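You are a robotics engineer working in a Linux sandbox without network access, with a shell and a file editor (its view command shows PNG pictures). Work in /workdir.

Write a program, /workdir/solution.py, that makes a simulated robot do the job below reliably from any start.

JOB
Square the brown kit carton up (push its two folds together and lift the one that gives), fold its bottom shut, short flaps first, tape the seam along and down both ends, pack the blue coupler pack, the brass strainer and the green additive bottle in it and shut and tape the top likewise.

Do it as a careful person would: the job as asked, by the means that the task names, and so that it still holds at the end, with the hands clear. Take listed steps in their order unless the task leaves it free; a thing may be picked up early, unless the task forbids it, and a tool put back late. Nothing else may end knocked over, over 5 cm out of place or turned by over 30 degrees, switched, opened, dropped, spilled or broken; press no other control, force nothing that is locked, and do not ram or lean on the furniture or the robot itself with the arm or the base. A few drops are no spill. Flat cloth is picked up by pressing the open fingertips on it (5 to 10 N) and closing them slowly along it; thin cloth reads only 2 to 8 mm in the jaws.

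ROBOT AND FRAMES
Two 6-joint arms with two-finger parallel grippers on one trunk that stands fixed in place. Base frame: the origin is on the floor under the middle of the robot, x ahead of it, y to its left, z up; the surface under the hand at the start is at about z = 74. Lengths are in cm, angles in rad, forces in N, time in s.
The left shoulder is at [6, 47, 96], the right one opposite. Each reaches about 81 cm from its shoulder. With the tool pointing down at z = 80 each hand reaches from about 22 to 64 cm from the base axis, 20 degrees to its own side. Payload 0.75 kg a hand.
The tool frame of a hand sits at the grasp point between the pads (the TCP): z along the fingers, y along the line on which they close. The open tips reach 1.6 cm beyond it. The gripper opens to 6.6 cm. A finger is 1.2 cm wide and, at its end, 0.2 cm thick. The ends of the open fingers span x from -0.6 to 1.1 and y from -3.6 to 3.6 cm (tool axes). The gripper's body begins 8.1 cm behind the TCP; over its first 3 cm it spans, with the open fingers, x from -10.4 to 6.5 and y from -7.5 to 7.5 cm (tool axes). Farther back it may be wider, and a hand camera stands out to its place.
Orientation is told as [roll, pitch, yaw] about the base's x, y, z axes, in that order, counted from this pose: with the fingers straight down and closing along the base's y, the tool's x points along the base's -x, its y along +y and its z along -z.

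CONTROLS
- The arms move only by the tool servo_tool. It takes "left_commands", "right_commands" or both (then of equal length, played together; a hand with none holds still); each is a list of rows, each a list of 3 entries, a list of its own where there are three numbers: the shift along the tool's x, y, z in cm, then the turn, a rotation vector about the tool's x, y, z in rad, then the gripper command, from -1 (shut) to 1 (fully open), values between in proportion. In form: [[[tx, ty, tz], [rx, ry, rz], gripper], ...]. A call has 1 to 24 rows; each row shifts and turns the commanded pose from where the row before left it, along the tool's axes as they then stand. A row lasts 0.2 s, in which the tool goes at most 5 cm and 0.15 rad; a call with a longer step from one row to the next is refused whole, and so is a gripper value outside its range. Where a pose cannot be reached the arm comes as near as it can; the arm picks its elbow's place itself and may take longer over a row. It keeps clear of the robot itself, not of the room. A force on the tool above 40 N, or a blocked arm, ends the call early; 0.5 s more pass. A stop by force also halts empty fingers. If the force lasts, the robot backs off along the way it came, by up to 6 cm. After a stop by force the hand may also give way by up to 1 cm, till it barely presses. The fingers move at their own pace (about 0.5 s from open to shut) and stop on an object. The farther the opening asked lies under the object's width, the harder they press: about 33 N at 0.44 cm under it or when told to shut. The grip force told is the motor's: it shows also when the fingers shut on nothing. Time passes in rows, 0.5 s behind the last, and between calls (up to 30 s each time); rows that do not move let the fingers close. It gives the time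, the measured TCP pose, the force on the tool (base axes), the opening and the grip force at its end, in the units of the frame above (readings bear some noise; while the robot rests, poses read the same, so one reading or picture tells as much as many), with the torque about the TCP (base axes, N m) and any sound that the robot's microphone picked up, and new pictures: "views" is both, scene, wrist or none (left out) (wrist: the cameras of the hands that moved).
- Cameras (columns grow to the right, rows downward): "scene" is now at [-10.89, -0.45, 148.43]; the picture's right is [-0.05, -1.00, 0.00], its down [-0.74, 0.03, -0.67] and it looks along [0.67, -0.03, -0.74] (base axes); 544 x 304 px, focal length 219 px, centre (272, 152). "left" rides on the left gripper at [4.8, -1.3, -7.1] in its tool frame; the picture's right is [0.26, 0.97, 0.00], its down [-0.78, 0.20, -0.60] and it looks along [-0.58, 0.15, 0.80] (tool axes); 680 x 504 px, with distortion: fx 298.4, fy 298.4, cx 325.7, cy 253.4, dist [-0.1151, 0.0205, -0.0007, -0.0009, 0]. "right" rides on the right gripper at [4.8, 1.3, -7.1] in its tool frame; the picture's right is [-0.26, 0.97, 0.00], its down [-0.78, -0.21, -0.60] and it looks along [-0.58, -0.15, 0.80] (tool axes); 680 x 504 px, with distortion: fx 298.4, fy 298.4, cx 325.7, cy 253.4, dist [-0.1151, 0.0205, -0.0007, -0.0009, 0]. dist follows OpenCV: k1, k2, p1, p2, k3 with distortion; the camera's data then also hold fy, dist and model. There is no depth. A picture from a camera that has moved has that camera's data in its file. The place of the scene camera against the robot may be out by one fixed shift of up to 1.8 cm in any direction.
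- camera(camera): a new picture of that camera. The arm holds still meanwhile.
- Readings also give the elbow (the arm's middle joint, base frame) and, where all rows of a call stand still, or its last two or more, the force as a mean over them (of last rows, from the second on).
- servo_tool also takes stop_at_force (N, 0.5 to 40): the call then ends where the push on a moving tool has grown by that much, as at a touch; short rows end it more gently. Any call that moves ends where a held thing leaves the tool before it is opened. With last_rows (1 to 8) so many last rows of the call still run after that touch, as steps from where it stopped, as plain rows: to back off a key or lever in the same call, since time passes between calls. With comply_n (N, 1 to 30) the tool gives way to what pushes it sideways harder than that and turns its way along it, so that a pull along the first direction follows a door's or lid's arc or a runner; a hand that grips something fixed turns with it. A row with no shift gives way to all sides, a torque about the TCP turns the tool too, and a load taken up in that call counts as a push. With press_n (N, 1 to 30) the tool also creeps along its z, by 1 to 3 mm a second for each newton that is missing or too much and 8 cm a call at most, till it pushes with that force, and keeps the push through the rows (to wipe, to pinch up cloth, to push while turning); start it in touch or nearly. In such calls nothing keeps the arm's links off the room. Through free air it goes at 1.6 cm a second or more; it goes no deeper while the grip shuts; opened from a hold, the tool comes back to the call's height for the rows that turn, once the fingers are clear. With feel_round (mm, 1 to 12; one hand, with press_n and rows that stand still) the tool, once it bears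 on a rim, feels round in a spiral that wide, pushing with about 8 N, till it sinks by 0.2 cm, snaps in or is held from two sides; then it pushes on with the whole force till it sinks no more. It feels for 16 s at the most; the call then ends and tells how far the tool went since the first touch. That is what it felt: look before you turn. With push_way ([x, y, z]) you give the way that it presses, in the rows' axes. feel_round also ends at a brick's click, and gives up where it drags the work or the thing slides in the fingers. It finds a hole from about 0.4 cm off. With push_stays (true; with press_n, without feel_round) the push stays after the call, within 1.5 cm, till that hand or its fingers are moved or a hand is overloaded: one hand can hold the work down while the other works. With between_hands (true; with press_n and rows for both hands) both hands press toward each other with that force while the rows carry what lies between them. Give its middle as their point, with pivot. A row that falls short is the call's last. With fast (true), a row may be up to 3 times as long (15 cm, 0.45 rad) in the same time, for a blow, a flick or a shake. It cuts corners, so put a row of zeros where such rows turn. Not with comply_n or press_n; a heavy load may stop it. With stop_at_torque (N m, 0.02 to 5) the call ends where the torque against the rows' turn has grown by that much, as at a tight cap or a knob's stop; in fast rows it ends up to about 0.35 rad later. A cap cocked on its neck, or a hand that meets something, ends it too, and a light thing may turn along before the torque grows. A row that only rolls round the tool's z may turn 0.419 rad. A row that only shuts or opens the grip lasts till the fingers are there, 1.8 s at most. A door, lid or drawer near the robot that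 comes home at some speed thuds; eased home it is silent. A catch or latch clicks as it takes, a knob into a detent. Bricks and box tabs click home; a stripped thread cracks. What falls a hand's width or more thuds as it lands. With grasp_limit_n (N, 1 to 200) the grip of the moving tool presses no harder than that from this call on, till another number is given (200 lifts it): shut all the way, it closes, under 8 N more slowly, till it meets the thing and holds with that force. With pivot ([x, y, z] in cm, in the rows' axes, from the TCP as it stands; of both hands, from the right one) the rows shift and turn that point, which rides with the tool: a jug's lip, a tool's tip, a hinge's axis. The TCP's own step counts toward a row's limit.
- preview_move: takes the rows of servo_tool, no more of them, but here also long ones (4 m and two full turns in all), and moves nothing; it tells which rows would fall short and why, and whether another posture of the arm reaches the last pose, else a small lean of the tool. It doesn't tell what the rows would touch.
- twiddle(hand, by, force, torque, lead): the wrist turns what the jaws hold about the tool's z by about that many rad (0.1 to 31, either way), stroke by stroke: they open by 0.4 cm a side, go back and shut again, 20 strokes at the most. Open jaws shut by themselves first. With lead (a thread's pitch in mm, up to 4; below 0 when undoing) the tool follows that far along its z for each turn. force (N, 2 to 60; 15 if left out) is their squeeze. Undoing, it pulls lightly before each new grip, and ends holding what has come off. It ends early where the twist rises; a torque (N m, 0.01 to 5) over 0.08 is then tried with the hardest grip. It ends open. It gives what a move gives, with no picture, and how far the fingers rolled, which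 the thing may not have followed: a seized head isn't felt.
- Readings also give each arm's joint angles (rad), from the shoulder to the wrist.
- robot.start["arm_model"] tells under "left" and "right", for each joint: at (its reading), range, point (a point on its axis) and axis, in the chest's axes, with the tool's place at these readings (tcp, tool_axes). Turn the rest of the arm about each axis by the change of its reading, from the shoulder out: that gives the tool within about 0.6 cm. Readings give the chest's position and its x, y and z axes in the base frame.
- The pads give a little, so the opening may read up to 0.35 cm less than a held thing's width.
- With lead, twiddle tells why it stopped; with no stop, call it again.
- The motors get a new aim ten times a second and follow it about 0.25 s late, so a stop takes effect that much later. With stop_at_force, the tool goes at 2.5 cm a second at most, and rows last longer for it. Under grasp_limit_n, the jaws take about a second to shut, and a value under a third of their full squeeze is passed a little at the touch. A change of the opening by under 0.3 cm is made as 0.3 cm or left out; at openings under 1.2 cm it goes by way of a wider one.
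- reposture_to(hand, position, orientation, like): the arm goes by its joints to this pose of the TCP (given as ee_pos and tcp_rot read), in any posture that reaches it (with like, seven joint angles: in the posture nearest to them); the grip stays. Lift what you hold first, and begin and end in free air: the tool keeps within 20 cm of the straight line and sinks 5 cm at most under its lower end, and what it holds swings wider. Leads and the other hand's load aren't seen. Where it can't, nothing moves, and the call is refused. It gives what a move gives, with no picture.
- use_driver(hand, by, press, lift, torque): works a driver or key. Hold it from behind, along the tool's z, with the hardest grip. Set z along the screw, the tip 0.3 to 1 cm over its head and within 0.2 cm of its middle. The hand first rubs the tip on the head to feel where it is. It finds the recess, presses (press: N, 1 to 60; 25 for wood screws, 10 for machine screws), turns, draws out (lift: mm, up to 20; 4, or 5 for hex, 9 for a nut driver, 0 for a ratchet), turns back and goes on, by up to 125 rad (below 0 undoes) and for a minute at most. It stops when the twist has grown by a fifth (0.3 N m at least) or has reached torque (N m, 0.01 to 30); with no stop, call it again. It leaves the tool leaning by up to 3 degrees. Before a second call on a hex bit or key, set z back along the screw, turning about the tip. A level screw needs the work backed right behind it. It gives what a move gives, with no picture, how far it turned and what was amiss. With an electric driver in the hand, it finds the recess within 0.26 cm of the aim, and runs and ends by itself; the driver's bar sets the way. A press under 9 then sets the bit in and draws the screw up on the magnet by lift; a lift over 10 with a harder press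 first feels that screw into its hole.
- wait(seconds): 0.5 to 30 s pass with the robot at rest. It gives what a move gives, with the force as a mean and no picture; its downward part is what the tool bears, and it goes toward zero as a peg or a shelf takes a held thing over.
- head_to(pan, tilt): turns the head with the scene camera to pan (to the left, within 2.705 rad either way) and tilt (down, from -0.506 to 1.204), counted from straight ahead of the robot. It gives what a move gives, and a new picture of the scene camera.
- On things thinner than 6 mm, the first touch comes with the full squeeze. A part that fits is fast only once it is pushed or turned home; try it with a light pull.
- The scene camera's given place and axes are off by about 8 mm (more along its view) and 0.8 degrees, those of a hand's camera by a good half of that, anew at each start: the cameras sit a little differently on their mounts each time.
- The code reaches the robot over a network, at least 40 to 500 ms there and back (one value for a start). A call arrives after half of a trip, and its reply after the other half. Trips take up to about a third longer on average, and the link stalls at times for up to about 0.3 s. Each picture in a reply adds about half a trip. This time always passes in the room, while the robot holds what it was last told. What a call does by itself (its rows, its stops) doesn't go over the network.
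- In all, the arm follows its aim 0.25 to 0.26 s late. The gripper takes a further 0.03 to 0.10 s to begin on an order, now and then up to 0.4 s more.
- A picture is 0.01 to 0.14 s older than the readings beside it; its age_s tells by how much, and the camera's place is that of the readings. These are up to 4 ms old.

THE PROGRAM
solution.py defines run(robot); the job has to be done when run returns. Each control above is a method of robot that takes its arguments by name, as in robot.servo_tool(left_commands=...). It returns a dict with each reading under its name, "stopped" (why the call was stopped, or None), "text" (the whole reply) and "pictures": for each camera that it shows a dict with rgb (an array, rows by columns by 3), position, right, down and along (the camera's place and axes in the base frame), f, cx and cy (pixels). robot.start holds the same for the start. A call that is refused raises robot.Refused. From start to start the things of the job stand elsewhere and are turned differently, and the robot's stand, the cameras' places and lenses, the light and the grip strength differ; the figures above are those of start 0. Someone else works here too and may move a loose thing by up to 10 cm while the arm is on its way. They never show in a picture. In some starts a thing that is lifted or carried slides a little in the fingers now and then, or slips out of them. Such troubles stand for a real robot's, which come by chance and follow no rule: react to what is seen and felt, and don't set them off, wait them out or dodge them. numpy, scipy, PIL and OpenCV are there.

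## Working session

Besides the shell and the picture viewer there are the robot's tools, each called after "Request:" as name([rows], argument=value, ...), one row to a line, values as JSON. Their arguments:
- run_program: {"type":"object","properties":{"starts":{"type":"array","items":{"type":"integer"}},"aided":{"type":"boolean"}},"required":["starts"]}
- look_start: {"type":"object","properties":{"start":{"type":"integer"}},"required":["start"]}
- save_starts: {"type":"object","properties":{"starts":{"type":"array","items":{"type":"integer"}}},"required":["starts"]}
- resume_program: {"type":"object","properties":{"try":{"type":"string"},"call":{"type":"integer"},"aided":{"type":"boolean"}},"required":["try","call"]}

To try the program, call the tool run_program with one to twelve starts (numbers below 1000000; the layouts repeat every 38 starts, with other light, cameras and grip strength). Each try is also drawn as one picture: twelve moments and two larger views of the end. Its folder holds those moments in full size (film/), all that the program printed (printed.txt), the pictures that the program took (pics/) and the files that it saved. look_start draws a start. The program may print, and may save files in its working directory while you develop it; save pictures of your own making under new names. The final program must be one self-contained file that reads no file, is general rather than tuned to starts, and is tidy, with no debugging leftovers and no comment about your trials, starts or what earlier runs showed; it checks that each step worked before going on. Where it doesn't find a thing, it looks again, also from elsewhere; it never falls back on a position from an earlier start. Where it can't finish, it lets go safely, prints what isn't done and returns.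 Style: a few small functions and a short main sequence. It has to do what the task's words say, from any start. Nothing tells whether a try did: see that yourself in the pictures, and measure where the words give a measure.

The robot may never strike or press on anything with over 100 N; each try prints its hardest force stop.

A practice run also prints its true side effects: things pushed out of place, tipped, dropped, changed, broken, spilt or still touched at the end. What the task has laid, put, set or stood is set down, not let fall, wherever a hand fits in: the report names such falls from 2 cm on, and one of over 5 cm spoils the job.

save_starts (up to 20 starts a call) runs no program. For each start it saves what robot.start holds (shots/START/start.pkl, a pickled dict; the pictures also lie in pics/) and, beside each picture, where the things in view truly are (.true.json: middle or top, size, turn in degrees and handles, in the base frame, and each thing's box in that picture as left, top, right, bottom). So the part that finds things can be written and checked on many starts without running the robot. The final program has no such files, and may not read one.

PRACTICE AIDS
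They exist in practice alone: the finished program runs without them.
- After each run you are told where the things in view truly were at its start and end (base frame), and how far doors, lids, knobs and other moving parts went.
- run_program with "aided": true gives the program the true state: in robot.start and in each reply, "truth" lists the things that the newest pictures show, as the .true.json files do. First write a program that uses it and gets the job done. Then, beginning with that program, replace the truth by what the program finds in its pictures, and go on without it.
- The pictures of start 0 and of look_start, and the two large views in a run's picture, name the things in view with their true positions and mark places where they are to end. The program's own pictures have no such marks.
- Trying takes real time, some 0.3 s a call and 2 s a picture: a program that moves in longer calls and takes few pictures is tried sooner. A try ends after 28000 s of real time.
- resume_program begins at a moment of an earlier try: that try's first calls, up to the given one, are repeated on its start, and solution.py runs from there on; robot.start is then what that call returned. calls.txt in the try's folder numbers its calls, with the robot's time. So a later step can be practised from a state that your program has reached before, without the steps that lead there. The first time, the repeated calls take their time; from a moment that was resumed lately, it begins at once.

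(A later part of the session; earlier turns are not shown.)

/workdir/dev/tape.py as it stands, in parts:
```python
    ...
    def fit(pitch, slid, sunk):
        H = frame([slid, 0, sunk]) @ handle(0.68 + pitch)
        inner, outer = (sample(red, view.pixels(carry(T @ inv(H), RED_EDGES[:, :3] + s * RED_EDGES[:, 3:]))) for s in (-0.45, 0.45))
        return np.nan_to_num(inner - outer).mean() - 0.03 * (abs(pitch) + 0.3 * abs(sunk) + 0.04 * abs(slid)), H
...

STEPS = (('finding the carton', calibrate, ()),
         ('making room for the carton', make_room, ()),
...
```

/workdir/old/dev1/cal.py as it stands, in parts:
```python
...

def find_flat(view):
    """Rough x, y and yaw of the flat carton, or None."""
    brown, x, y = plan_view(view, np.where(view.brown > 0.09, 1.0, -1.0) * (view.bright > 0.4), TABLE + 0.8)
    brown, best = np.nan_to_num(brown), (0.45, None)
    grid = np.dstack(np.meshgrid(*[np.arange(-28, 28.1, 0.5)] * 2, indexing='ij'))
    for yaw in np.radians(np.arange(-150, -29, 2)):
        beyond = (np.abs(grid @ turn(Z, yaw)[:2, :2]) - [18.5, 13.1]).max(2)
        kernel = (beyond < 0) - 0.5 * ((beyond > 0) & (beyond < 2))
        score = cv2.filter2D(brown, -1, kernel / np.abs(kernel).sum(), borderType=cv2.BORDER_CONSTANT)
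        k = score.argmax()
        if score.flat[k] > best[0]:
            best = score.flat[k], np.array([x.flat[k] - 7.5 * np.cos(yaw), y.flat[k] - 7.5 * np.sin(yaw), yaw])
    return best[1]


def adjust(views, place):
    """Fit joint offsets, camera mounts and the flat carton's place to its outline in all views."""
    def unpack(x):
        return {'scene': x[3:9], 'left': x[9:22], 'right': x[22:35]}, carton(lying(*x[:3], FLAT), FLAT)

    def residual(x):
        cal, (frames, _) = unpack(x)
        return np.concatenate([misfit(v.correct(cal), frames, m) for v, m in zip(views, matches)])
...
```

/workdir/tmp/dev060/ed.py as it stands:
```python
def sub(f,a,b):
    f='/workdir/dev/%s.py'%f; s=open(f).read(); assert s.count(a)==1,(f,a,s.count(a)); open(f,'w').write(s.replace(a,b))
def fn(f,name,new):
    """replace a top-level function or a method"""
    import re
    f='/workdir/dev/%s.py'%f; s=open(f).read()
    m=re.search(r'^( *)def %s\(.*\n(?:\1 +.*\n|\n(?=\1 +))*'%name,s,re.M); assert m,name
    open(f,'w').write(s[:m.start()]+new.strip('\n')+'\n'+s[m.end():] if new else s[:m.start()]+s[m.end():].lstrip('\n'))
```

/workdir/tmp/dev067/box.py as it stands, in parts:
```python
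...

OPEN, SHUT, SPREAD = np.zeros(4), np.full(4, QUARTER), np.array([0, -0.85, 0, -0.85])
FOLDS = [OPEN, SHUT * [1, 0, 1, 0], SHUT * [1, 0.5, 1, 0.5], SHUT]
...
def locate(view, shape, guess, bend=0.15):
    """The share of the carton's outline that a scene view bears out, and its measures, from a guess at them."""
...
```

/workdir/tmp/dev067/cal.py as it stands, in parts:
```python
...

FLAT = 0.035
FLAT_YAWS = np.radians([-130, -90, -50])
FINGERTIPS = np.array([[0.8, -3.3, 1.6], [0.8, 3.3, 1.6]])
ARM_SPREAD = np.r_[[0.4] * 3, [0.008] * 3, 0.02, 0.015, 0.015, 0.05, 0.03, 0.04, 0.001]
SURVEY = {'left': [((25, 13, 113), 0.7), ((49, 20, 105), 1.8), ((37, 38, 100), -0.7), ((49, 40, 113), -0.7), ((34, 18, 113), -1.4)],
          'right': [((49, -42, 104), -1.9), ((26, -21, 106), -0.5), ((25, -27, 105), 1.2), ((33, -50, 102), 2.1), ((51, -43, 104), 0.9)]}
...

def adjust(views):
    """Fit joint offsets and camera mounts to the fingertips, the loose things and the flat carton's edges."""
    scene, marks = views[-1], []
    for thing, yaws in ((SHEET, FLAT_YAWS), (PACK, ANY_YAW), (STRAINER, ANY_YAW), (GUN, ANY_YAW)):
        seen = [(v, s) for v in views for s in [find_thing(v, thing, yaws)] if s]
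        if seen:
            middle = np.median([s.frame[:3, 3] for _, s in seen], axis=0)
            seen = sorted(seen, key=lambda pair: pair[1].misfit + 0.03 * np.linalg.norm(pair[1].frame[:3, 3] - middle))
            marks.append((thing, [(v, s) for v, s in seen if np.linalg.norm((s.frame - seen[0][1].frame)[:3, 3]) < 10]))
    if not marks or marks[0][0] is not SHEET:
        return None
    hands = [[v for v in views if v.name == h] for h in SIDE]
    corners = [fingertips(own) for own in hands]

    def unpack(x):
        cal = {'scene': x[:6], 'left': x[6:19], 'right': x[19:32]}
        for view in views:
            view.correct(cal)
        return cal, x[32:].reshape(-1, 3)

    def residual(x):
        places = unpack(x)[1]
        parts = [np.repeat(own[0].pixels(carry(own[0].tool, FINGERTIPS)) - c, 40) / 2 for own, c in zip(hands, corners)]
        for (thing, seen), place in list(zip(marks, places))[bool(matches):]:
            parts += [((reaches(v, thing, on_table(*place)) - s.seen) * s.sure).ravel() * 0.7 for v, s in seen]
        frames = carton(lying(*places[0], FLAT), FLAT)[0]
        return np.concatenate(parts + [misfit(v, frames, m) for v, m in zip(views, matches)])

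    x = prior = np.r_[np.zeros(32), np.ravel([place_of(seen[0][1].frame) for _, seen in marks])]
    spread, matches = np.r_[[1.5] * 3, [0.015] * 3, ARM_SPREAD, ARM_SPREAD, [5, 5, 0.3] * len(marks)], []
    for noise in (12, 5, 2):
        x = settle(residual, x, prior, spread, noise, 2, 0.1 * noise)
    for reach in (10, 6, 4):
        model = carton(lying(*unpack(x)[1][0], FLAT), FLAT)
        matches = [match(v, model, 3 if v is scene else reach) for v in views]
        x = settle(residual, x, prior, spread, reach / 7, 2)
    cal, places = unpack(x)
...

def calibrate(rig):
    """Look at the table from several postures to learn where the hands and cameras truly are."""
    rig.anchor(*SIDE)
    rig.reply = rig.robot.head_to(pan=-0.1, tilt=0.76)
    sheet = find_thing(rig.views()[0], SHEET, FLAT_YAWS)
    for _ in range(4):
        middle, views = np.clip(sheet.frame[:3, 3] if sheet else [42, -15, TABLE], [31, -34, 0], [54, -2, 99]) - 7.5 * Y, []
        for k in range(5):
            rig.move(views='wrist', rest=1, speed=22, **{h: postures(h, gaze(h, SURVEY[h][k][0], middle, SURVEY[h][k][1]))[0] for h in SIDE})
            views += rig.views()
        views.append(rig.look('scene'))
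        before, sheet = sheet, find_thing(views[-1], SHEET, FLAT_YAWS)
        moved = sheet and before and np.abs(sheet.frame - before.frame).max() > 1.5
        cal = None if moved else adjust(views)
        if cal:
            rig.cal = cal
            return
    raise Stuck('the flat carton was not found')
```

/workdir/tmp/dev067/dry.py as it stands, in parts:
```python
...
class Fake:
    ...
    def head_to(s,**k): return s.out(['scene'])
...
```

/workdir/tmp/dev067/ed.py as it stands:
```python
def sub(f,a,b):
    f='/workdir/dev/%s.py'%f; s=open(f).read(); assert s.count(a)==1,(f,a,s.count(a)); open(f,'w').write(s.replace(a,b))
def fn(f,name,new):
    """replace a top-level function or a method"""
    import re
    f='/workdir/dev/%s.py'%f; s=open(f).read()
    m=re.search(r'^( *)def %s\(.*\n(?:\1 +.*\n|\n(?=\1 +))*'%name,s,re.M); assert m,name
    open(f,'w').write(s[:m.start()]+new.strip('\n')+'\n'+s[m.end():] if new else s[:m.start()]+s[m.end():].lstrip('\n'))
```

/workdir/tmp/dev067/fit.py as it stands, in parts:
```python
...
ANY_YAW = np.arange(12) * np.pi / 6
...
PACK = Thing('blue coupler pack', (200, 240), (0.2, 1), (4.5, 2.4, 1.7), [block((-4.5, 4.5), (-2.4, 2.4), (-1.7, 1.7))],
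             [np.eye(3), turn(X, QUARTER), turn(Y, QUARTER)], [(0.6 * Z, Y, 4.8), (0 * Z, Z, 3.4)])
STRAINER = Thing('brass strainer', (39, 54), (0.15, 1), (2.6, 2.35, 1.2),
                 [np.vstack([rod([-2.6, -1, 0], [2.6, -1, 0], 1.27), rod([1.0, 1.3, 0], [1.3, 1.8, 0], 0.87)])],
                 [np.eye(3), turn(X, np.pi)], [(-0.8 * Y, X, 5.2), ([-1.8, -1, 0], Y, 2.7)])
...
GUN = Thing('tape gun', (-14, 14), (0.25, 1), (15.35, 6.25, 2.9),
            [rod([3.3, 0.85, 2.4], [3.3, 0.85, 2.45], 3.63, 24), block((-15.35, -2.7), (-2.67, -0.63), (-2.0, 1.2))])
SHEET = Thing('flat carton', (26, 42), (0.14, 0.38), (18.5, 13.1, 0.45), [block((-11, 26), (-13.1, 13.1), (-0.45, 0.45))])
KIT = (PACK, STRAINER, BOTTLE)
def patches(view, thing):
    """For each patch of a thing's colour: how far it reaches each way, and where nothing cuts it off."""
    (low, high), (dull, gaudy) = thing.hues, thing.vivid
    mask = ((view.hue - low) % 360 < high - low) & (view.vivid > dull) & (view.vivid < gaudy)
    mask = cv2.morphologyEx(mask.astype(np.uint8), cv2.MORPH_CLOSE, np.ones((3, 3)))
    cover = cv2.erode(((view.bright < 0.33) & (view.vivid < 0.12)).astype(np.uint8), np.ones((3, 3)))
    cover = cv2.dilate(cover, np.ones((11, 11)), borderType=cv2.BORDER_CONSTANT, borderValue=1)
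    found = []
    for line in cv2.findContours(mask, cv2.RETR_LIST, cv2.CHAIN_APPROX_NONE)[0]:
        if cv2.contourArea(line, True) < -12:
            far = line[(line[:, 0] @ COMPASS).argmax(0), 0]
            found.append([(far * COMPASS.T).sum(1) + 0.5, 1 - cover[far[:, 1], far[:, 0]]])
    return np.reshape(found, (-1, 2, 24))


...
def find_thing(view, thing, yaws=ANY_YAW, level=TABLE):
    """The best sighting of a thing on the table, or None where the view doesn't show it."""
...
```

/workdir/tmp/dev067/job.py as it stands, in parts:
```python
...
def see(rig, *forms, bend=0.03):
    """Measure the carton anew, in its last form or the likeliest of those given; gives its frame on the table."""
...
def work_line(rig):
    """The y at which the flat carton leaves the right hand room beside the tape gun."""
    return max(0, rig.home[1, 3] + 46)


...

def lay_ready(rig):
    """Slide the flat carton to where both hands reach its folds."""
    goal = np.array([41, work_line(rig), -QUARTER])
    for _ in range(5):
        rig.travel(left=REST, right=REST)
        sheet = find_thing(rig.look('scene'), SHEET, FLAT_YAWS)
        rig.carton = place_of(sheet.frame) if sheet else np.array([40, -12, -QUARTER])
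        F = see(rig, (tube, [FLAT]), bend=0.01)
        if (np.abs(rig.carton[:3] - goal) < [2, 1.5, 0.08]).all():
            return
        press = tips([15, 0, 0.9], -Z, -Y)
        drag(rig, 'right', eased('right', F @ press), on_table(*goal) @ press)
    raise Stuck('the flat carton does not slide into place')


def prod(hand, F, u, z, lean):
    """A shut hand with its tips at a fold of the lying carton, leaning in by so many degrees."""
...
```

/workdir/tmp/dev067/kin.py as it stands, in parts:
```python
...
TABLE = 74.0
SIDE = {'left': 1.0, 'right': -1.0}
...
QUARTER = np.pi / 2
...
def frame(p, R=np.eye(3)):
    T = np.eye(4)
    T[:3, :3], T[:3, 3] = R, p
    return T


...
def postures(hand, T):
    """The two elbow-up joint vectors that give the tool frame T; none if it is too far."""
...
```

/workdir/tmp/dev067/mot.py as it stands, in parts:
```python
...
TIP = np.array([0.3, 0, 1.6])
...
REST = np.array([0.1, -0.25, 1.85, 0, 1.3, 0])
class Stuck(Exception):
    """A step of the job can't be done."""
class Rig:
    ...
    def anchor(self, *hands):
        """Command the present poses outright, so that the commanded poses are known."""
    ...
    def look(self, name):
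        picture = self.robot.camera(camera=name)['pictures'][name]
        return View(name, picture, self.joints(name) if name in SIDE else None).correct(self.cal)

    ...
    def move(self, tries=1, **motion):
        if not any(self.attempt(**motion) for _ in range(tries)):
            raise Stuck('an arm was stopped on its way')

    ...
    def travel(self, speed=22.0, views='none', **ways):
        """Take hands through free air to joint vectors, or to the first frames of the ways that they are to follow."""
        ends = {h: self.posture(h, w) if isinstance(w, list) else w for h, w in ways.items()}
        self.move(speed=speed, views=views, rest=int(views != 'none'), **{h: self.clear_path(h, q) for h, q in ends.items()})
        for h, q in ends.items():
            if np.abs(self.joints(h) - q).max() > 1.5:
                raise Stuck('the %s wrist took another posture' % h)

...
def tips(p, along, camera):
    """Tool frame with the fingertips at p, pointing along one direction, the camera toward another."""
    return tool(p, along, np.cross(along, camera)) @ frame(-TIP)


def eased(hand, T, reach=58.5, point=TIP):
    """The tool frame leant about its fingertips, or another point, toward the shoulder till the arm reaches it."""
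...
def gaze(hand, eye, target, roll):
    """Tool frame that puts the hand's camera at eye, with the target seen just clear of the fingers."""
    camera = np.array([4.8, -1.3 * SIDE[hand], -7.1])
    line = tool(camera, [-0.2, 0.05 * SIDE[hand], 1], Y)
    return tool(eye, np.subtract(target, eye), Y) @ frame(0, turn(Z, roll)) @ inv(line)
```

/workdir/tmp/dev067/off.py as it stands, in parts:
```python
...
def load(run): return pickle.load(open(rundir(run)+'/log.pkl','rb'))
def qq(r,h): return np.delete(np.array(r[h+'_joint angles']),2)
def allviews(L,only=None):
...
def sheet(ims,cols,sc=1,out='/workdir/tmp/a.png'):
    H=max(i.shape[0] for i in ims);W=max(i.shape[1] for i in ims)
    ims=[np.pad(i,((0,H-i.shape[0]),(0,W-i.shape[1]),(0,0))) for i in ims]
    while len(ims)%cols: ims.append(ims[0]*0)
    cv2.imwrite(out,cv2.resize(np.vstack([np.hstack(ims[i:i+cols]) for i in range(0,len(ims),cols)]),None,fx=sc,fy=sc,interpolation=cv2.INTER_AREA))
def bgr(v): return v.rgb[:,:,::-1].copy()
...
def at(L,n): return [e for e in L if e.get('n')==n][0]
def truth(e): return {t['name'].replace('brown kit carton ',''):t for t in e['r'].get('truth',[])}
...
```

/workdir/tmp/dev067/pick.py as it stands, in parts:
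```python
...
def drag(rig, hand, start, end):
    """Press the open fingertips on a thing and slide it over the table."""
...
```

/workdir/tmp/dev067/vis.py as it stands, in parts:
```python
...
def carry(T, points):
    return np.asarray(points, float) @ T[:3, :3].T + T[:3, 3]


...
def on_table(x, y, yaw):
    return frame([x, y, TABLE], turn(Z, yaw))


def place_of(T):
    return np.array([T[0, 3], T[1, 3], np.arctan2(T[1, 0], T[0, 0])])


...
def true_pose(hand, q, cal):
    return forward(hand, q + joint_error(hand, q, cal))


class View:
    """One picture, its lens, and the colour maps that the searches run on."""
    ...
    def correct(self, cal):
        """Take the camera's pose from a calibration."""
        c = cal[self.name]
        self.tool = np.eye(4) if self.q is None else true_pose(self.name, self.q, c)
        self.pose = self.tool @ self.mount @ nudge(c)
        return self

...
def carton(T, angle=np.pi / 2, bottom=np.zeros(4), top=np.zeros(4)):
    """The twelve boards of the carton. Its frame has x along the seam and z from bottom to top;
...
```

```bash
cd /workdir
cat > tmp/c1.py <<'E'
exec(open('dev/off.py').read())
L=load(sys.argv[1]); V=allviews(L,range(4,10))
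ims=[]
for v in V:
    im=bgr(v); o=[]
    for th,y in ((SHEET, FLAT_YAWS), (PACK, ANY_YAW), (STRAINER, ANY_YAW), (GUN, ANY_YAW)):
        s=find_thing(v,th,y); o.append('-' if not s else '%.2f %s'%(s.misfit,place_of(s.frame).round(1)))
    m=((v.hue-26)%360<16)&(v.vivid>.14)&(v.vivid<.38); cv2.drawContours(im,cv2.findContours(m.astype(np.uint8),cv2.RETR_LIST,1)[0],-1,(0,255,0),1)
    print(v.n,v.name,*o,sep=' | '); ims.append(im)
sheet(ims,4,.5)
E
python3 tmp/c1.py 68.54
cat > dev/notes.py <<'E'
exec(open('/workdir/dev/off.py').read())
L=load(sys.argv[1]); a,b=int(sys.argv[2]),int(sys.argv[3])
for n,k,s in L[0]['notes']:
    if a<=n<=b: t=truth(at(L,n)).get('brown kit carton',{}); print(n,s,'true',t.get('centre'),t.get('yaw'))
E
python3 dev/notes.py 68.44 86 250;python3 dev/notes.py 68.60 73 135
```

```text
4 | right | - | 0.07 [37.3 13.   2.7] | 0.08 [57.9 41.9 -1.3] | -
4 | left | - | 0.37 [ 32.9 -81.3  -0.5] | - | 0.14 [ 47.8 -41.2   0.2]
5 | right | - | 0.11 [37.5  7.3  2.8] | 0.23 [57.4 32.4 -2.8] | 0.35 [ 42.5 -42.1   0. ]
5 | left | - | - | - | 0.20 [ 47.  -39.    0.2]
6 | right | - | - | - | 0.28 [ 43.  -43.1   0. ]
6 | left | - | 0.11 [33.1  5.9 -0.2] | 0.04 [49.2 32.7 -1.1] | 0.25 [ 43.7 -38.4   0.3]
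7 | right | - | 0.21 [41.4 11.8 -0.5] | - | 0.20 [ 47.  -44.4  -0. ]
7 | left | - | 0.08 [33.   7.1 -0.2] | 0.11 [49.1 33.8 -1.1] | 0.23 [ 45.1 -35.7   0.3]
8 | right | - | - | - | 0.17 [ 46.3 -42.8  -0. ]
8 | left | - | 0.27 [32.1  6.5 -0.2] | 0.17 [48.8 32.9 -1.1] | 0.11 [ 44.9 -39.8   0.2]
9 | scene | - | 0.07 [35.8  5.1 -0.3] | 0.10 [52.2 31.7 -1.2] | 0.13 [ 47.1 -45.    0.1]
89 tube 0.97 [37.6  -3.67] [-62.   2.] true None None
98 tube 0.95 [39.33 -0.78] [-80.   2.] true None None
107 tube 0.96 [39.65 -0.47] [-82.   2.] true None None
116 tube 0.93 [39.48 -0.43] [-82.   2.] true None None
125 tube 0.94 [39.49 -0.36] [-82.   2.] true None None
139 tube 0.97 [39.51 -0.36] [-83.   2.] true None None
139 tube 0.94 [39.45 -0.36] [-83.   2.] true None None
139 tube 0.47 [39.6  -0.62] [-82.  46.] true None None
139 tube 0.25 [39.8  -0.84] [-83.  77.] true None None
142 tube 0.92 [39.5  -0.36] [-83.   2.] true None None
151 tube 0.96 [39.58 -0.31] [-83.   2.] true None None
160 tube 0.94 [39.67 -0.27] [-83.   2.] true None None
169 tube 0.91 [39.78 -0.17] [-83.   2.] true None None
178 tube 0.92 [39.8  -0.16] [-84.   2.] true None None
192 tube 0.94 [39.84 -0.13] [-84.   2.] true None None
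192 tube 0.93 [39.83 -0.13] [-84.   2.] true None None
192 tube 0.54 [39.92 -0.38] [-83.  46.] true None None
192 tube 0.31 [40.13 -0.6 ] [-85.  77.] true None None
195 tube 0.94 [39.84 -0.13] [-84.   2.] true None None
204 tube 0.93 [39.84 -0.14] [-84.   2.] true None None
213 tube 0.94 [39.77 -0.17] [-84.   2.] true None None
222 tube 0.94 [39.74 -0.17] [-84.   2.] true None None
231 tube 0.94 [40.05 -0.11] [-85.   2.] true None None
245 tube 0.98 [40.09 -0.25] [-86.   2.] true None None
245 tube 0.94 [40.06 -0.25] [-86.   2.] true None None
245 tube 0.51 [40.25 -0.47] [-85.  44.] true None None
245 tube 0.34 [40.36 -0.64] [-87.  83.] true None None
248 tube 0.93 [40.1  -0.24] [-86.   2.] true None None
250 tube 0.94 [40.09 -0.25] [-86.   2.] true None None
76 tube 0.99 [32.89 -0.35] [-84.   2.] true [33.0, -0.4, 74.2] -83.0
85 tube 0.92 [39.46  2.52] [-84.   2.] true [39.6, 2.4, 74.2] -84.0
94 tube 0.93 [39.71  2.67] [-85.   2.] true [39.9, 2.6, 74.2] -84.0
103 tube 0.86 [39.82  2.69] [-85.   2.] true [40.0, 2.6, 74.2] -84.0
112 tube 0.87 [39.92  2.7 ] [-85.   2.] true [40.1, 2.6, 74.2] -84.0
126 tube 0.86 [40.03  2.75] [-86.   2.] true [40.2, 2.7, 74.2] -85.0
126 tube 0.87 [40.02  2.79] [-85.   3.] true [40.2, 2.7, 74.2] -85.0
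126 tube 0.51 [40.05  2.48] [-84.  43.] true [40.2, 2.7, 74.2] -85.0
126 tube 0.29 [40.11  2.25] [-85.  77.] true [40.2, 2.7, 74.2] -85.0
129 tube 0.83 [40.01  2.76] [-86.   2.] true [40.2, 2.7, 74.2] -85.0
131 tube 0.86 [40.    2.77] [-86.   2.] true [40.2, 2.7, 74.2] -85.0
```

View /workdir/tmp/a.png

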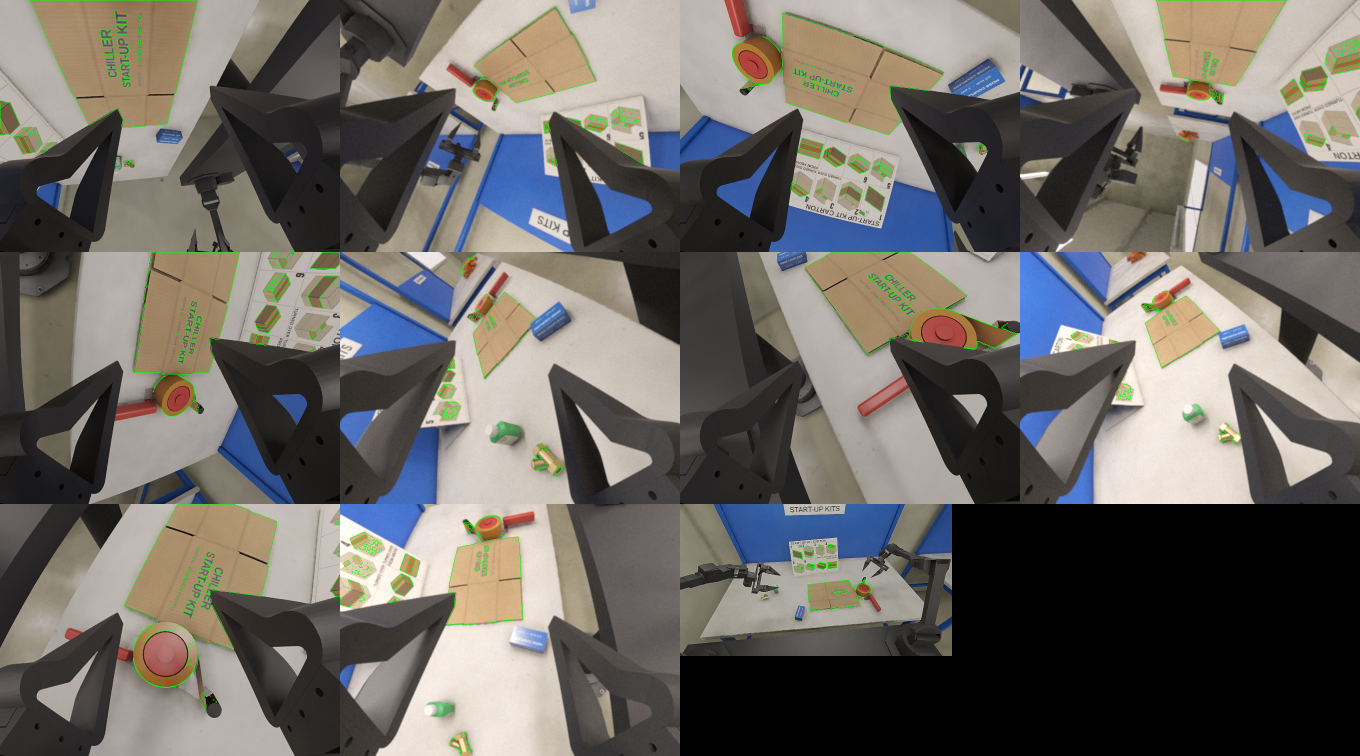

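```bash
cd /workdir; cat > tmp/c4.py <<'E'
exec(open('dev/off.py').read())
for d in sorted(glob.glob('runs/06[78]*')):
    L=load(d[5:8]+'.'+d.split('start')[1]); o=[]
    for n,k,s in L[0]['notes'][:3]:
        if k=='locate' and at(L,n)['rig']['grip']['left']>0: o.append(s[9:])
    print(d[5:],*o)
bad=[]
for s in range(38):
    r=pickle.load(open(f'shots/{s}/start.pkl','rb')); v=View('scene',r['pictures']['scene'],None)
    f=find_thing(v,SHEET,FLAT_YAWS)
    sh,x=max((locate(v,tube,[41,y,-QUARTER,FLAT],.01) for y in(-20,-3)),key=lambda a:a[0])
    print(s,'%.2f'%sh,'%.1f'%np.abs(x[:2]-place_of(f.frame)[:2]).max() if f else x,end=' | ')
E
python3 tmp/c4.py
```

```text
067_start10  [33.14 -4.41] [-59.   2.]  [40.06  2.07] [-85.   2.]  [40.38  2.32] [-86.   2.]
067_start103  [45.96 -8.63] [-77.   2.]  [41.05 -0.27] [-89.   3.]
067_start15  [ 51.16 -17.97] [-94.   2.]  [41.69 -0.39] [-92.   2.]
067_start94  [ 29.58 -10.21] [-87.   2.]  [40.65 -0.3 ] [-90.   2.]
068_start41  [ 46.39 -12.43] [-84.   2.]  [41.2  -0.62] [-90.   2.]
068_start43  [ 37.66 -14.61] [-89.   2.]  [41.22 -0.55] [-89.   2.]
068_start44  [37.6  -3.67] [-62.   2.]  [39.33 -0.78] [-80.   2.]  [39.65 -0.47] [-82.   2.]
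068_start46  [ 35.62 -10.69] [-57.   2.]  [40.33 -0.63] [-84.   2.]  [40.43 -0.28] [-86.   2.]
068_start51  [ 45.09 -17.96] [-90.   2.]  [41.43 -0.33] [-90.   2.]
068_start54
068_start60  [32.89 -0.35] [-84.   2.]  [39.46  2.52] [-84.   2.]  [39.71  2.67] [-85.   2.]
068_start63  [35.92 -5.18] [-101.    2.]  [40.46  2.69] [-88.   2.]
0 0.77 0.4 | 1 0.82 0.2 | 2 0.80 0.4 | 3 0.63 0.7 | 4 0.84 0.3 | 5 1.01 0.5 | 6 0.77 0.2 | 7 0.74 0.2 | 8 0.94 0.4 | 9 0.88 0.3 | 10 0.84 0.2 | 11 0.86 0.2 | 12 0.78 0.5 | 13 0.88 0.1 | 14 0.90 0.4 | 15 0.86 0.2 | 16 0.91 [ 50.43 -12.69  -1.54   0.03] | 17 0.77 0.3 | 18 0.95 0.7 | 19 0.66 0.4 | 20 0.80 0.4 | 21 0.92 0.1 | 22 0.78 0.6 | 23 0.93 0.6 | 24 0.92 0.6 | 25 0.88 0.2 | 26 0.90 0.3 | 27 0.80 0.4 | 28 0.80 0.3 | 29 0.97 0.5 | 30 0.66 0.1 | 31 0.90 0.3 | 32 0.81 0.4 | 33 0.96 0.2 | 34 1.01 0.2 | 35 0.93 0.3 | 36 0.61 0.0 | 37 0.91 0.1 | 
```

```bash
cd /workdir; python3 - <<'E'
exec(open('dev/ed.py').read())
sub('fit',"""    mask = ((view.hue - low) % 360 < high - low) & (view.vivid > dull) & (view.vivid < gaudy)
    mask = cv2.morphologyEx(mask.astype(np.uint8), cv2.MORPH_CLOSE, np.ones((3, 3)))
""","""    mask = ((view.hue - low) % 360 < high - low) & (view.vivid > dull)
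    mask = cv2.morphologyEx(mask.astype(np.uint8), cv2.MORPH_CLOSE, np.ones((3, 3)))
    mask &= cv2.dilate(view.vivid, np.ones((5, 5))) < gaudy
""")
sub('fit',"(0.14, 0.38), (18.5","(0.14, 0.4), (18.5")
sub('cal','''def adjust(views):
    """Fit joint offsets and camera mounts to the fingertips, the loose things and the flat carton's edges."""
    scene, marks = views[-1], []
    for thing, yaws in ((SHEET, FLAT_YAWS), (PACK, ANY_YAW), (STRAINER, ANY_YAW), (GUN, ANY_YAW)):
        seen = [(v, s) for v in views for s in [find_thing(v, thing, yaws)] if s]
        if seen:
            middle = np.median([s.frame[:3, 3] for _, s in seen], axis=0)
            seen = sorted(seen, key=lambda pair: pair[1].misfit + 0.03 * np.linalg.norm(pair[1].frame[:3, 3] - middle))
            marks.append((thing, [(v, s) for v, s in seen if np.linalg.norm((s.frame - seen[0][1].frame)[:3, 3]) < 10]))
    if not marks or marks[0][0] is not SHEET:
        return None
''','''def find_flat(view):
    """Place of the flat carton in a scene view."""
    share, measures = max((locate(view, tube, [41, y, -QUARTER, FLAT], 0.01) for y in (-22, 0)), key=lambda fit: fit[0])
    if share < 0.45:
        raise Stuck('the flat carton is not to be seen')
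    return measures[:3]


def landmarks(views, flat):
    """The flat carton and the loose things, each with its rough place and the sightings that agree with it."""
    for thing in (SHEET, PACK, STRAINER, GUN):
        seen = [(v, s) for v in views for s in [find_thing(v, thing, flat[2:] if thing is SHEET else ANY_YAW)] if s]
        places = [flat] if thing is SHEET else [place_of(s.frame) for _, s in seen]
        if places:
            place = min(places, key=lambda p: np.minimum(np.linalg.norm((places - p) * [1, 1, 5], axis=1), 10).sum())
            yield thing, place, [(v, s) for v, s in seen if np.linalg.norm(s.frame[:2, 3] - place[:2]) < 12]


def adjust(views, flat):
    """Fit joint offsets and camera mounts to the fingertips, the loose things and the flat carton's edges."""
    scene, marks = views[-1], list(landmarks(views, flat))
''')
sub('cal',"for (thing, seen), place in","for (thing, _, seen), place in")
sub('cal',"np.ravel([place_of(seen[0][1].frame) for _, seen in marks])","np.ravel([place for _, place, _ in marks])")
sub('cal',"FLAT_YAWS = np.radians([-130, -90, -50])\n","")
fn('cal','calibrate','''
def calibrate(rig):
    """Look at the table from several postures to learn where the hands and cameras truly are."""
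    rig.anchor(*SIDE)
    rig.travel(left=REST, right=REST)
    rig.reply = rig.robot.head_to(pan=-0.1, tilt=0.76)
    flat = find_flat(rig.views()[0])
    for aside in (0, 3, -3, 6):
        middle, views = carry(on_table(*flat), [7.5, aside, 0]), []
        for k in range(5):
            stops = {h: postures(h, gaze(h, SURVEY[h][k][0], middle, SURVEY[h][k][1]))[0] for h in SIDE}
            rig.move(views='wrist', rest=1, speed=22, **stops)
            views += rig.views()
        views.append(rig.look('scene'))
        before, flat = flat, find_flat(views[-1])
        cal = np.abs(flat - before).max() < 1.5 and adjust(views, flat)
        if cal:
            rig.cal = cal
            return
    raise Stuck('the views of the flat carton do not agree')
''')
sub('cal',"middle, views = carry(on_table(*flat), [7.5, aside, 0]), []","middle, views = np.r_[np.clip(flat[:2] + [aside, -7.5], [31, -41], [54, -10]), TABLE], []")
fn('job','lay_ready','''
def lay_ready(rig):
    """Slide the flat carton to where both hands reach its folds, aiming ever farther past that where the arm gives."""
    goal = np.array([41, work_line(rig), -QUARTER])
    press = tips([15, 0, 0.9], -Z, -Y)
    for past in (0, 1, 1.5, 2, 2):
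        rig.travel(left=REST, right=REST)
        rig.carton = find_flat(rig.look('scene'))
        F = see(rig, (tube, [FLAT]), bend=0.01)
        short = goal - rig.carton[:3]
        if (np.abs(short) < [2, 1.5, 0.1]).all():
            return
        lead = past * np.clip(short, [-1, -1, -0.12], [1, 1, 0.12])
        drag(rig, 'right', eased('right', F @ press), on_table(*(goal + lead)) @ press)
    raise Stuck('the flat carton does not slide into place')
''')
E
echo "kin vis mot fit box cal pick job tape" > dev/BASE
cat > tmp/c5.py <<'E'
exec(open('dev/off.py').read())
for d in sorted(glob.glob(sys.argv[1])):
    L=load(d[5:8]+'.'+d.split('start')[1]); V=allviews(L,range(4,10)); old=L[-1]['rig']['cal']
    for v in V: v.correct({k:0*c for k,c in old.items()})
    flat=find_flat(V[-1]); m=list(landmarks(V,flat)); cal=adjust(V,flat)
    o=[]
    if cal:
        for h in SIDE:
            q=postures(h,tips([40,10*SIDE[h],75],-Z,[-1,SIDE[h],0]))[0]; o.append((true_pose(h,q,cal[h])-true_pose(h,q,old[h]))[:3,3])
    print(d[5:],[len(x[2]) for x in m],*o)
E
python3 tmp/c5.py 'runs/067*' & python3 tmp/c5.py 'runs/068*'; wait; python3 dev/notes.py 68.63 100 232
```

```text
Traceback (most recent call last):
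  File "/workdir/tmp/c5.py", line 1, in <module>
    exec(open('dev/off.py').read())
    ~~~~^^^^^^^^^^^^^^^^^^^^^^^^^^^
  File "<string>", line 4, in <module>
  File "<string>", line 22, in <module>
NameError: name 'FLAT' is not defined. Did you mean: 'FLAP'?
Traceback (most recent call last):
  File "/workdir/tmp/c5.py", line 1, in <module>
    exec(open('dev/off.py').read())
    ~~~~^^^^^^^^^^^^^^^^^^^^^^^^^^^
  File "<string>", line 4, in <module>
  File "<string>", line 22, in <module>
NameError: name 'FLAT' is not defined. Did you mean: 'FLAP'?
Traceback (most recent call last):
  File "/workdir/dev/notes.py", line 1, in <module>
    exec(open('/workdir/dev/off.py').read())
    ~~~~^^^^^^^^^^^^^^^^^^^^^^^^^^^^^^^^^^^^
  File "<string>", line 4, in <module>
  File "<string>", line 22, in <module>
NameError: name 'FLAT' is not defined. Did you mean: 'FLAP'?
```

View /workdir/runs/068_start63/film.png

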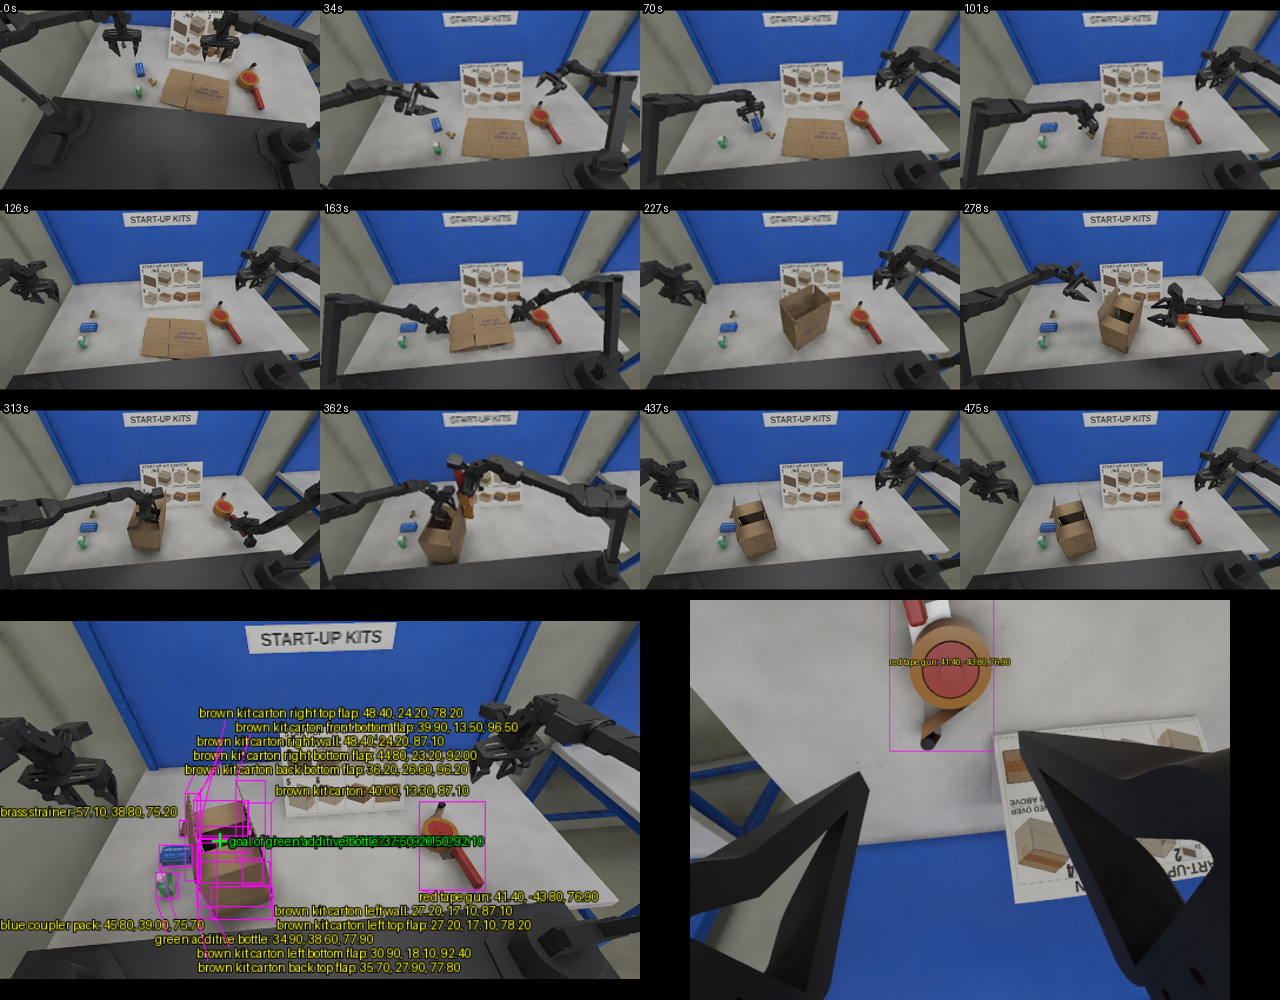

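```bash
cd /workdir; python3 - <<'E'
exec(open('dev/ed.py').read())
sub('cal',"FLAT = 0.035\n","")
sub('box',"OPEN, SHUT, SPREAD =","FLAT = 0.035\nOPEN, SHUT, SPREAD =")
E
python3 tmp/c5.py 'runs/067*' & python3 tmp/c5.py 'runs/068*'; wait; python3 dev/notes.py 68.63 100 160
cat > dev/fl.py <<'E'
# fl.py run a b: per call tips in believed carton frame, lag, width, force, flaps
exec(open('/workdir/dev/off.py').read())
L=load(sys.argv[1]); f=lambda v:','.join('%.1f'%x for x in v)
for e in L[1:]:
    r=e['r']; st=e['rig']
    if not int(sys.argv[2])<=e['n']<=int(sys.argv[3]) or e['name']!='servo_tool': continue
    U=on_table(*st['carton'][:3]); o=[]; t=truth(e); end='bottom' if st['shape']=='upended' else 'top'
    for h in SIDE:
        c=st['cal'][h]; p=carry(inv(U)@true_pose(h,qq(r,h),c),TIP); g=carry(inv(U)@true_pose(h,st['goal'][h],c),TIP)
        o.append('|%s e%s w%.2f g%.0f F%s'%(f(p),f(p-g),r[h+'_grip_width'],r[h+'_grasp_force'],','.join('%.0f'%x for x in U[:3,:3].T@r[h+'_wrist_force'])))
    i=t.get('inside'); print(e['n'],*o,'|',*[k[0]+'%.0f'%v['now'] for k,v in sorted(t.items()) if end in k],f(i['top'])+' %.0f'%i['yaw'] if i else '','STOP' if r['stopped'] else '')
E
python3 dev/fl.py 68.63 120 152
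```

```text
067_start10 [9, 6, 8, 4] [-0.01  0.   -0.01] [-0.01 -0.02 -0.02]
067_start103 [7, 9, 7, 2] [ 0.01  0.01 -0.01] [ 0.01 -0.01 -0.01]
067_start15 [9, 6, 7, 2] [-0. -0. -0.] [-0. -0. -0.]
067_start94 [9, 6, 7, 5] [-0.   -0.03 -0.04] [-0.   -0.01 -0.03]
068_start41 [2, 9, 9, 2] [0.01 0.   0.01] [ 0.  0. -0.]
068_start43 [10, 3, 6, 9] [-0.01  0.01 -0.  ] [-0.01  0.01 -0.  ]
068_start44 [5, 8, 9, 3] [-0.01  0.   -0.01] [-0.   -0.   -0.01]
068_start46 [9, 7, 7, 5] [-0. -0. -0.] [-0.01 -0.    0.  ]
068_start51 [5, 7, 7, 6] [-0.   -0.04  0.  ] [ 0.  0. -0.]
068_start54 [6, 7, 5, 10] [ 0.39  0.01 -1.4 ] [ 0.61 -0.21 -0.77]
068_start60 [7, 7, 8, 7] [ 0. -0.  0.] [-0. -0. -0.]
068_start63 [10, 7, 8, 9] [ 0.03 -0.01  0.09] [ 0.02 -0.02  0.  ]
107 upended 0.54 [39.81 -7.05] [-57.   1.   1.   1.   2.] true [33.2, -10.5, 87.1] -59.0
116 tube 0.27 [46.15 -4.72] [-79.   8.] true [33.2, -10.5, 87.1] -59.0
116 tube 0.21 [45.83 -4.91] [-74.  20.] true [33.2, -10.5, 87.1] -59.0
116 tube 0.31 [49.13 -4.5 ] [-76.  61.] true [33.2, -10.5, 87.1] -59.0
116 tube 0.31 [44.   -4.14] [-59.  80.] true [33.2, -10.5, 87.1] -59.0
116 upended 0.66 [39.95 -7.09] [-58.   6.   3.   4.   5.] true [33.2, -10.5, 87.1] -59.0
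116 upended 0.58 [39.97 -7.08] [-58.  90.   2.  90.   5.] true [33.2, -10.5, 87.1] -59.0
116 upended 0.33 [40.01 -7.22] [-57.  90.  44.  90.  45.] true [33.2, -10.5, 87.1] -59.0
116 upended 0.41 [40.05 -7.18] [-56.  90.  90.  90.  90.] true [33.2, -10.5, 87.1] -59.0
121 upended 0.66 [39.84 -6.97] [-58.   6.   2.   4.   5.] true [33.2, -10.5, 87.1] -59.0
142 upended 0.56 [38.59 -5.42] [-29.  90.   2.  90.   2.] true [34.7, -11.9, 87.1] -29.0
149 upended 0.83 [39.04  1.88] [-14.  90.  90.  90.  90.] true [37.8, -5.6, 87.2] -14.0
155 upended 0.79 [39.07  1.89] [-14.  90.  90.  90.  90.] true [37.8, -5.6, 87.2] -15.0
158 [-0.24  0.   -2.48] true [37.8, -5.7, 87.2] -14.0
120 |-18.0,0.0,27.3 e-0.0,0.0,-0.1 w6.58 g0 F-6,0,-3 |18.1,0.1,27.6 e0.1,0.1,0.2 w6.60 g0 F-1,-7,-3 | b0 f0 l-0 r0 39.8,-6.5,92.1 -59 
122 |-17.5,-0.1,23.2 e-0.0,-0.1,0.1 w6.58 g0 F2,0,2 |17.6,0.0,23.0 e0.1,0.0,-0.2 w6.60 g0 F1,6,1 | b0 f0 l-0 r0 39.8,-6.5,92.1 -59 
123 |-10.7,-0.3,21.9 e-0.1,-0.3,0.6 w6.53 g0 F-8,-1,1 |11.5,0.2,21.8 e0.9,0.2,0.5 w6.56 g0 F4,2,4 | b0 f0 l40 r37 39.7,-6.3,92.1 -59 
124 |-10.8,-0.2,16.7 e0.2,-0.2,0.3 w6.60 g1 F6,0,6 |10.4,-0.0,16.5 e-0.6,-0.0,0.1 w6.60 g0 F-3,3,4 | b-1 f-2 l104 r116 39.8,-6.5,92.1 -60 
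125 |-11.1,-0.1,16.6 e-0.1,-0.1,0.1 w1.06 g2 F3,-0,5 |10.2,-0.1,16.3 e-0.8,-0.1,-0.2 w1.10 g7 F-0,-0,2 | b-1 f-1 l150 r158 39.8,-6.5,92.1 -59 STOP
128 |-11.1,-0.8,17.2 e0.1,-0.2,0.1 w0.99 g3 F3,-0,-2 |10.3,0.5,17.3 e-0.5,0.0,0.2 w1.32 g1 F-3,-3,-2 | b-1 f-1 l138 r150 39.7,-6.3,92.4 -55 
129 |-11.1,-1.0,17.7 e0.5,1.6,0.6 w0.84 g0 F-2,0,0 |10.4,0.8,17.6 e0.5,-1.4,0.5 w1.10 g8 F-0,-1,0 | b-1 f-1 l93 r132 39.8,-6.5,92.1 -54 STOP
132 |-11.3,-2.4,17.7 e0.2,0.3,0.6 w0.88 g1 F8,2,6 |9.8,2.1,17.5 e-0.0,0.0,0.4 w0.92 g8 F-1,-6,1 | b-1 f-1 l92 r138 39.5,-6.1,92.1 -47 
133 |-11.5,-4.2,17.7 e0.2,0.3,0.5 w0.81 g0 F-7,1,3 |8.7,3.7,17.7 e0.0,0.0,0.5 w0.59 g20 F1,-2,5 | b-1 f-1 l93 r155 39.0,-5.6,92.1 -38 
134 |-11.3,-5.6,17.7 e0.2,0.7,0.5 w0.84 g0 F-1,0,1 |7.7,4.7,17.8 e0.4,-0.4,0.7 w1.10 g6 F0,-3,-1 | b-1 f-1 l93 r121 38.7,-5.4,92.1 -31 STOP
137 |-11.5,-6.0,17.7 e0.1,0.4,0.6 w0.88 g1 F-1,3,4 |7.4,5.1,18.0 e0.1,-0.0,0.9 w0.95 g2 F2,-7,4 | b-1 f-1 l89 r112 38.4,-5.1,92.1 -30 
138 |-11.4,-5.9,17.5 e0.2,0.4,1.1 w0.81 g0 F1,2,12 |7.4,5.3,17.6 e0.1,0.2,1.1 w0.86 g3 F2,-4,8 | b-1 f-1 l112 r144 38.4,-5.1,92.1 -29 
139 |-11.6,-6.4,16.7 e-0.1,-0.1,0.2 w6.60 g0 F-0,0,4 |7.3,5.2,17.4 e0.0,0.1,1.0 w6.56 g0 F-0,-1,-1 | b-1 f-1 l110 r108 38.5,-5.2,92.1 -29 
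140 |-11.6,-6.3,28.6 e-0.1,0.0,0.2 w6.60 g0 F-9,1,-3 |7.3,5.1,28.4 e0.1,0.0,0.1 w6.56 g0 F-0,-0,-3 | b-1 f-1 l104 r105 38.5,-5.2,92.1 -29 
141 |-3.5,13.4,28.1 e0.0,-0.0,-0.2 w6.60 g0 F4,1,1 |-3.5,-12.9,28.0 e-0.0,0.3,0.2 w6.56 g0 F1,3,1 | b-1 f-1 l104 r105 38.5,-5.2,92.1 -29 
143 |-3.5,8.4,24.4 e-0.0,-0.0,-0.2 w6.60 g0 F1,0,-3 |-3.5,-8.4,23.8 e0.0,0.1,-0.1 w6.56 g0 F0,-4,-1 | b-1 f-1 l104 r105 38.5,-5.2,92.1 -29 
144 |-3.4,5.2,23.8 e0.1,0.5,-0.1 w6.60 g0 F-6,8,-0 |-3.5,-5.1,22.9 e0.0,-0.1,-0.4 w6.56 g0 F0,-9,2 | b35 f17 l101 r101 39.2,-3.9,92.1 -29 
145 |-3.5,2.0,18.8 e-0.0,0.2,-0.4 w6.60 g0 F-6,2,-0 |-3.6,-2.5,18.6 e-0.1,-0.2,-0.6 w6.56 g0 F-1,-1,-0 | b27 f4 l98 r99 41.1,-0.4,92.1 -29 
146 |-2.9,0.5,18.5 e0.1,0.5,-0.7 w6.60 g0 F6,1,2 |-3.6,-2.6,18.4 e-0.1,-0.2,-0.8 w6.56 g0 F0,-2,0 | b49 f4 l89 r95 39.9,1.8,92.2 -15 
147 |-3.3,0.5,18.1 e-0.3,0.5,-1.1 w6.60 g0 F6,-1,4 |-3.6,-2.7,18.3 e-0.1,-0.3,-0.9 w6.56 g0 F0,-1,0 | b51 f4 l92 r95 39.7,1.9,92.2 -14 
148 |-3.5,0.6,17.9 e-0.5,0.5,-1.3 w6.60 g0 F4,0,4 |-3.6,-14.3,27.2 e-0.1,0.0,-0.0 w6.56 g0 F-1,3,0 | b51 f4 l93 r95 39.7,1.9,92.2 -14 
150 |-2.0,-5.8,17.9 e-0.4,0.6,-1.3 w6.60 g0 F2,-1,3 |5.1,-31.1,14.1 e-0.3,0.0,-0.4 w6.56 g0 F-0,1,2 | b50 f4 l93 r95  
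151 |-2.0,-5.8,17.9 e-0.5,0.6,-1.3 w6.60 g0 F2,0,4 |9.8,-46.2,8.5 e-0.3,-0.1,-0.2 w6.56 g0 F-0,1,1 | b50 f4 l93 r95  
152 |-2.0,-5.8,17.9 e-0.5,0.6,-1.3 w6.60 g0 F2,0,3 |10.6,-46.1,0.9 e-0.1,-0.0,-0.0 w6.56 g0 F-2,1,3 | b50 f4 l93 r95  
```

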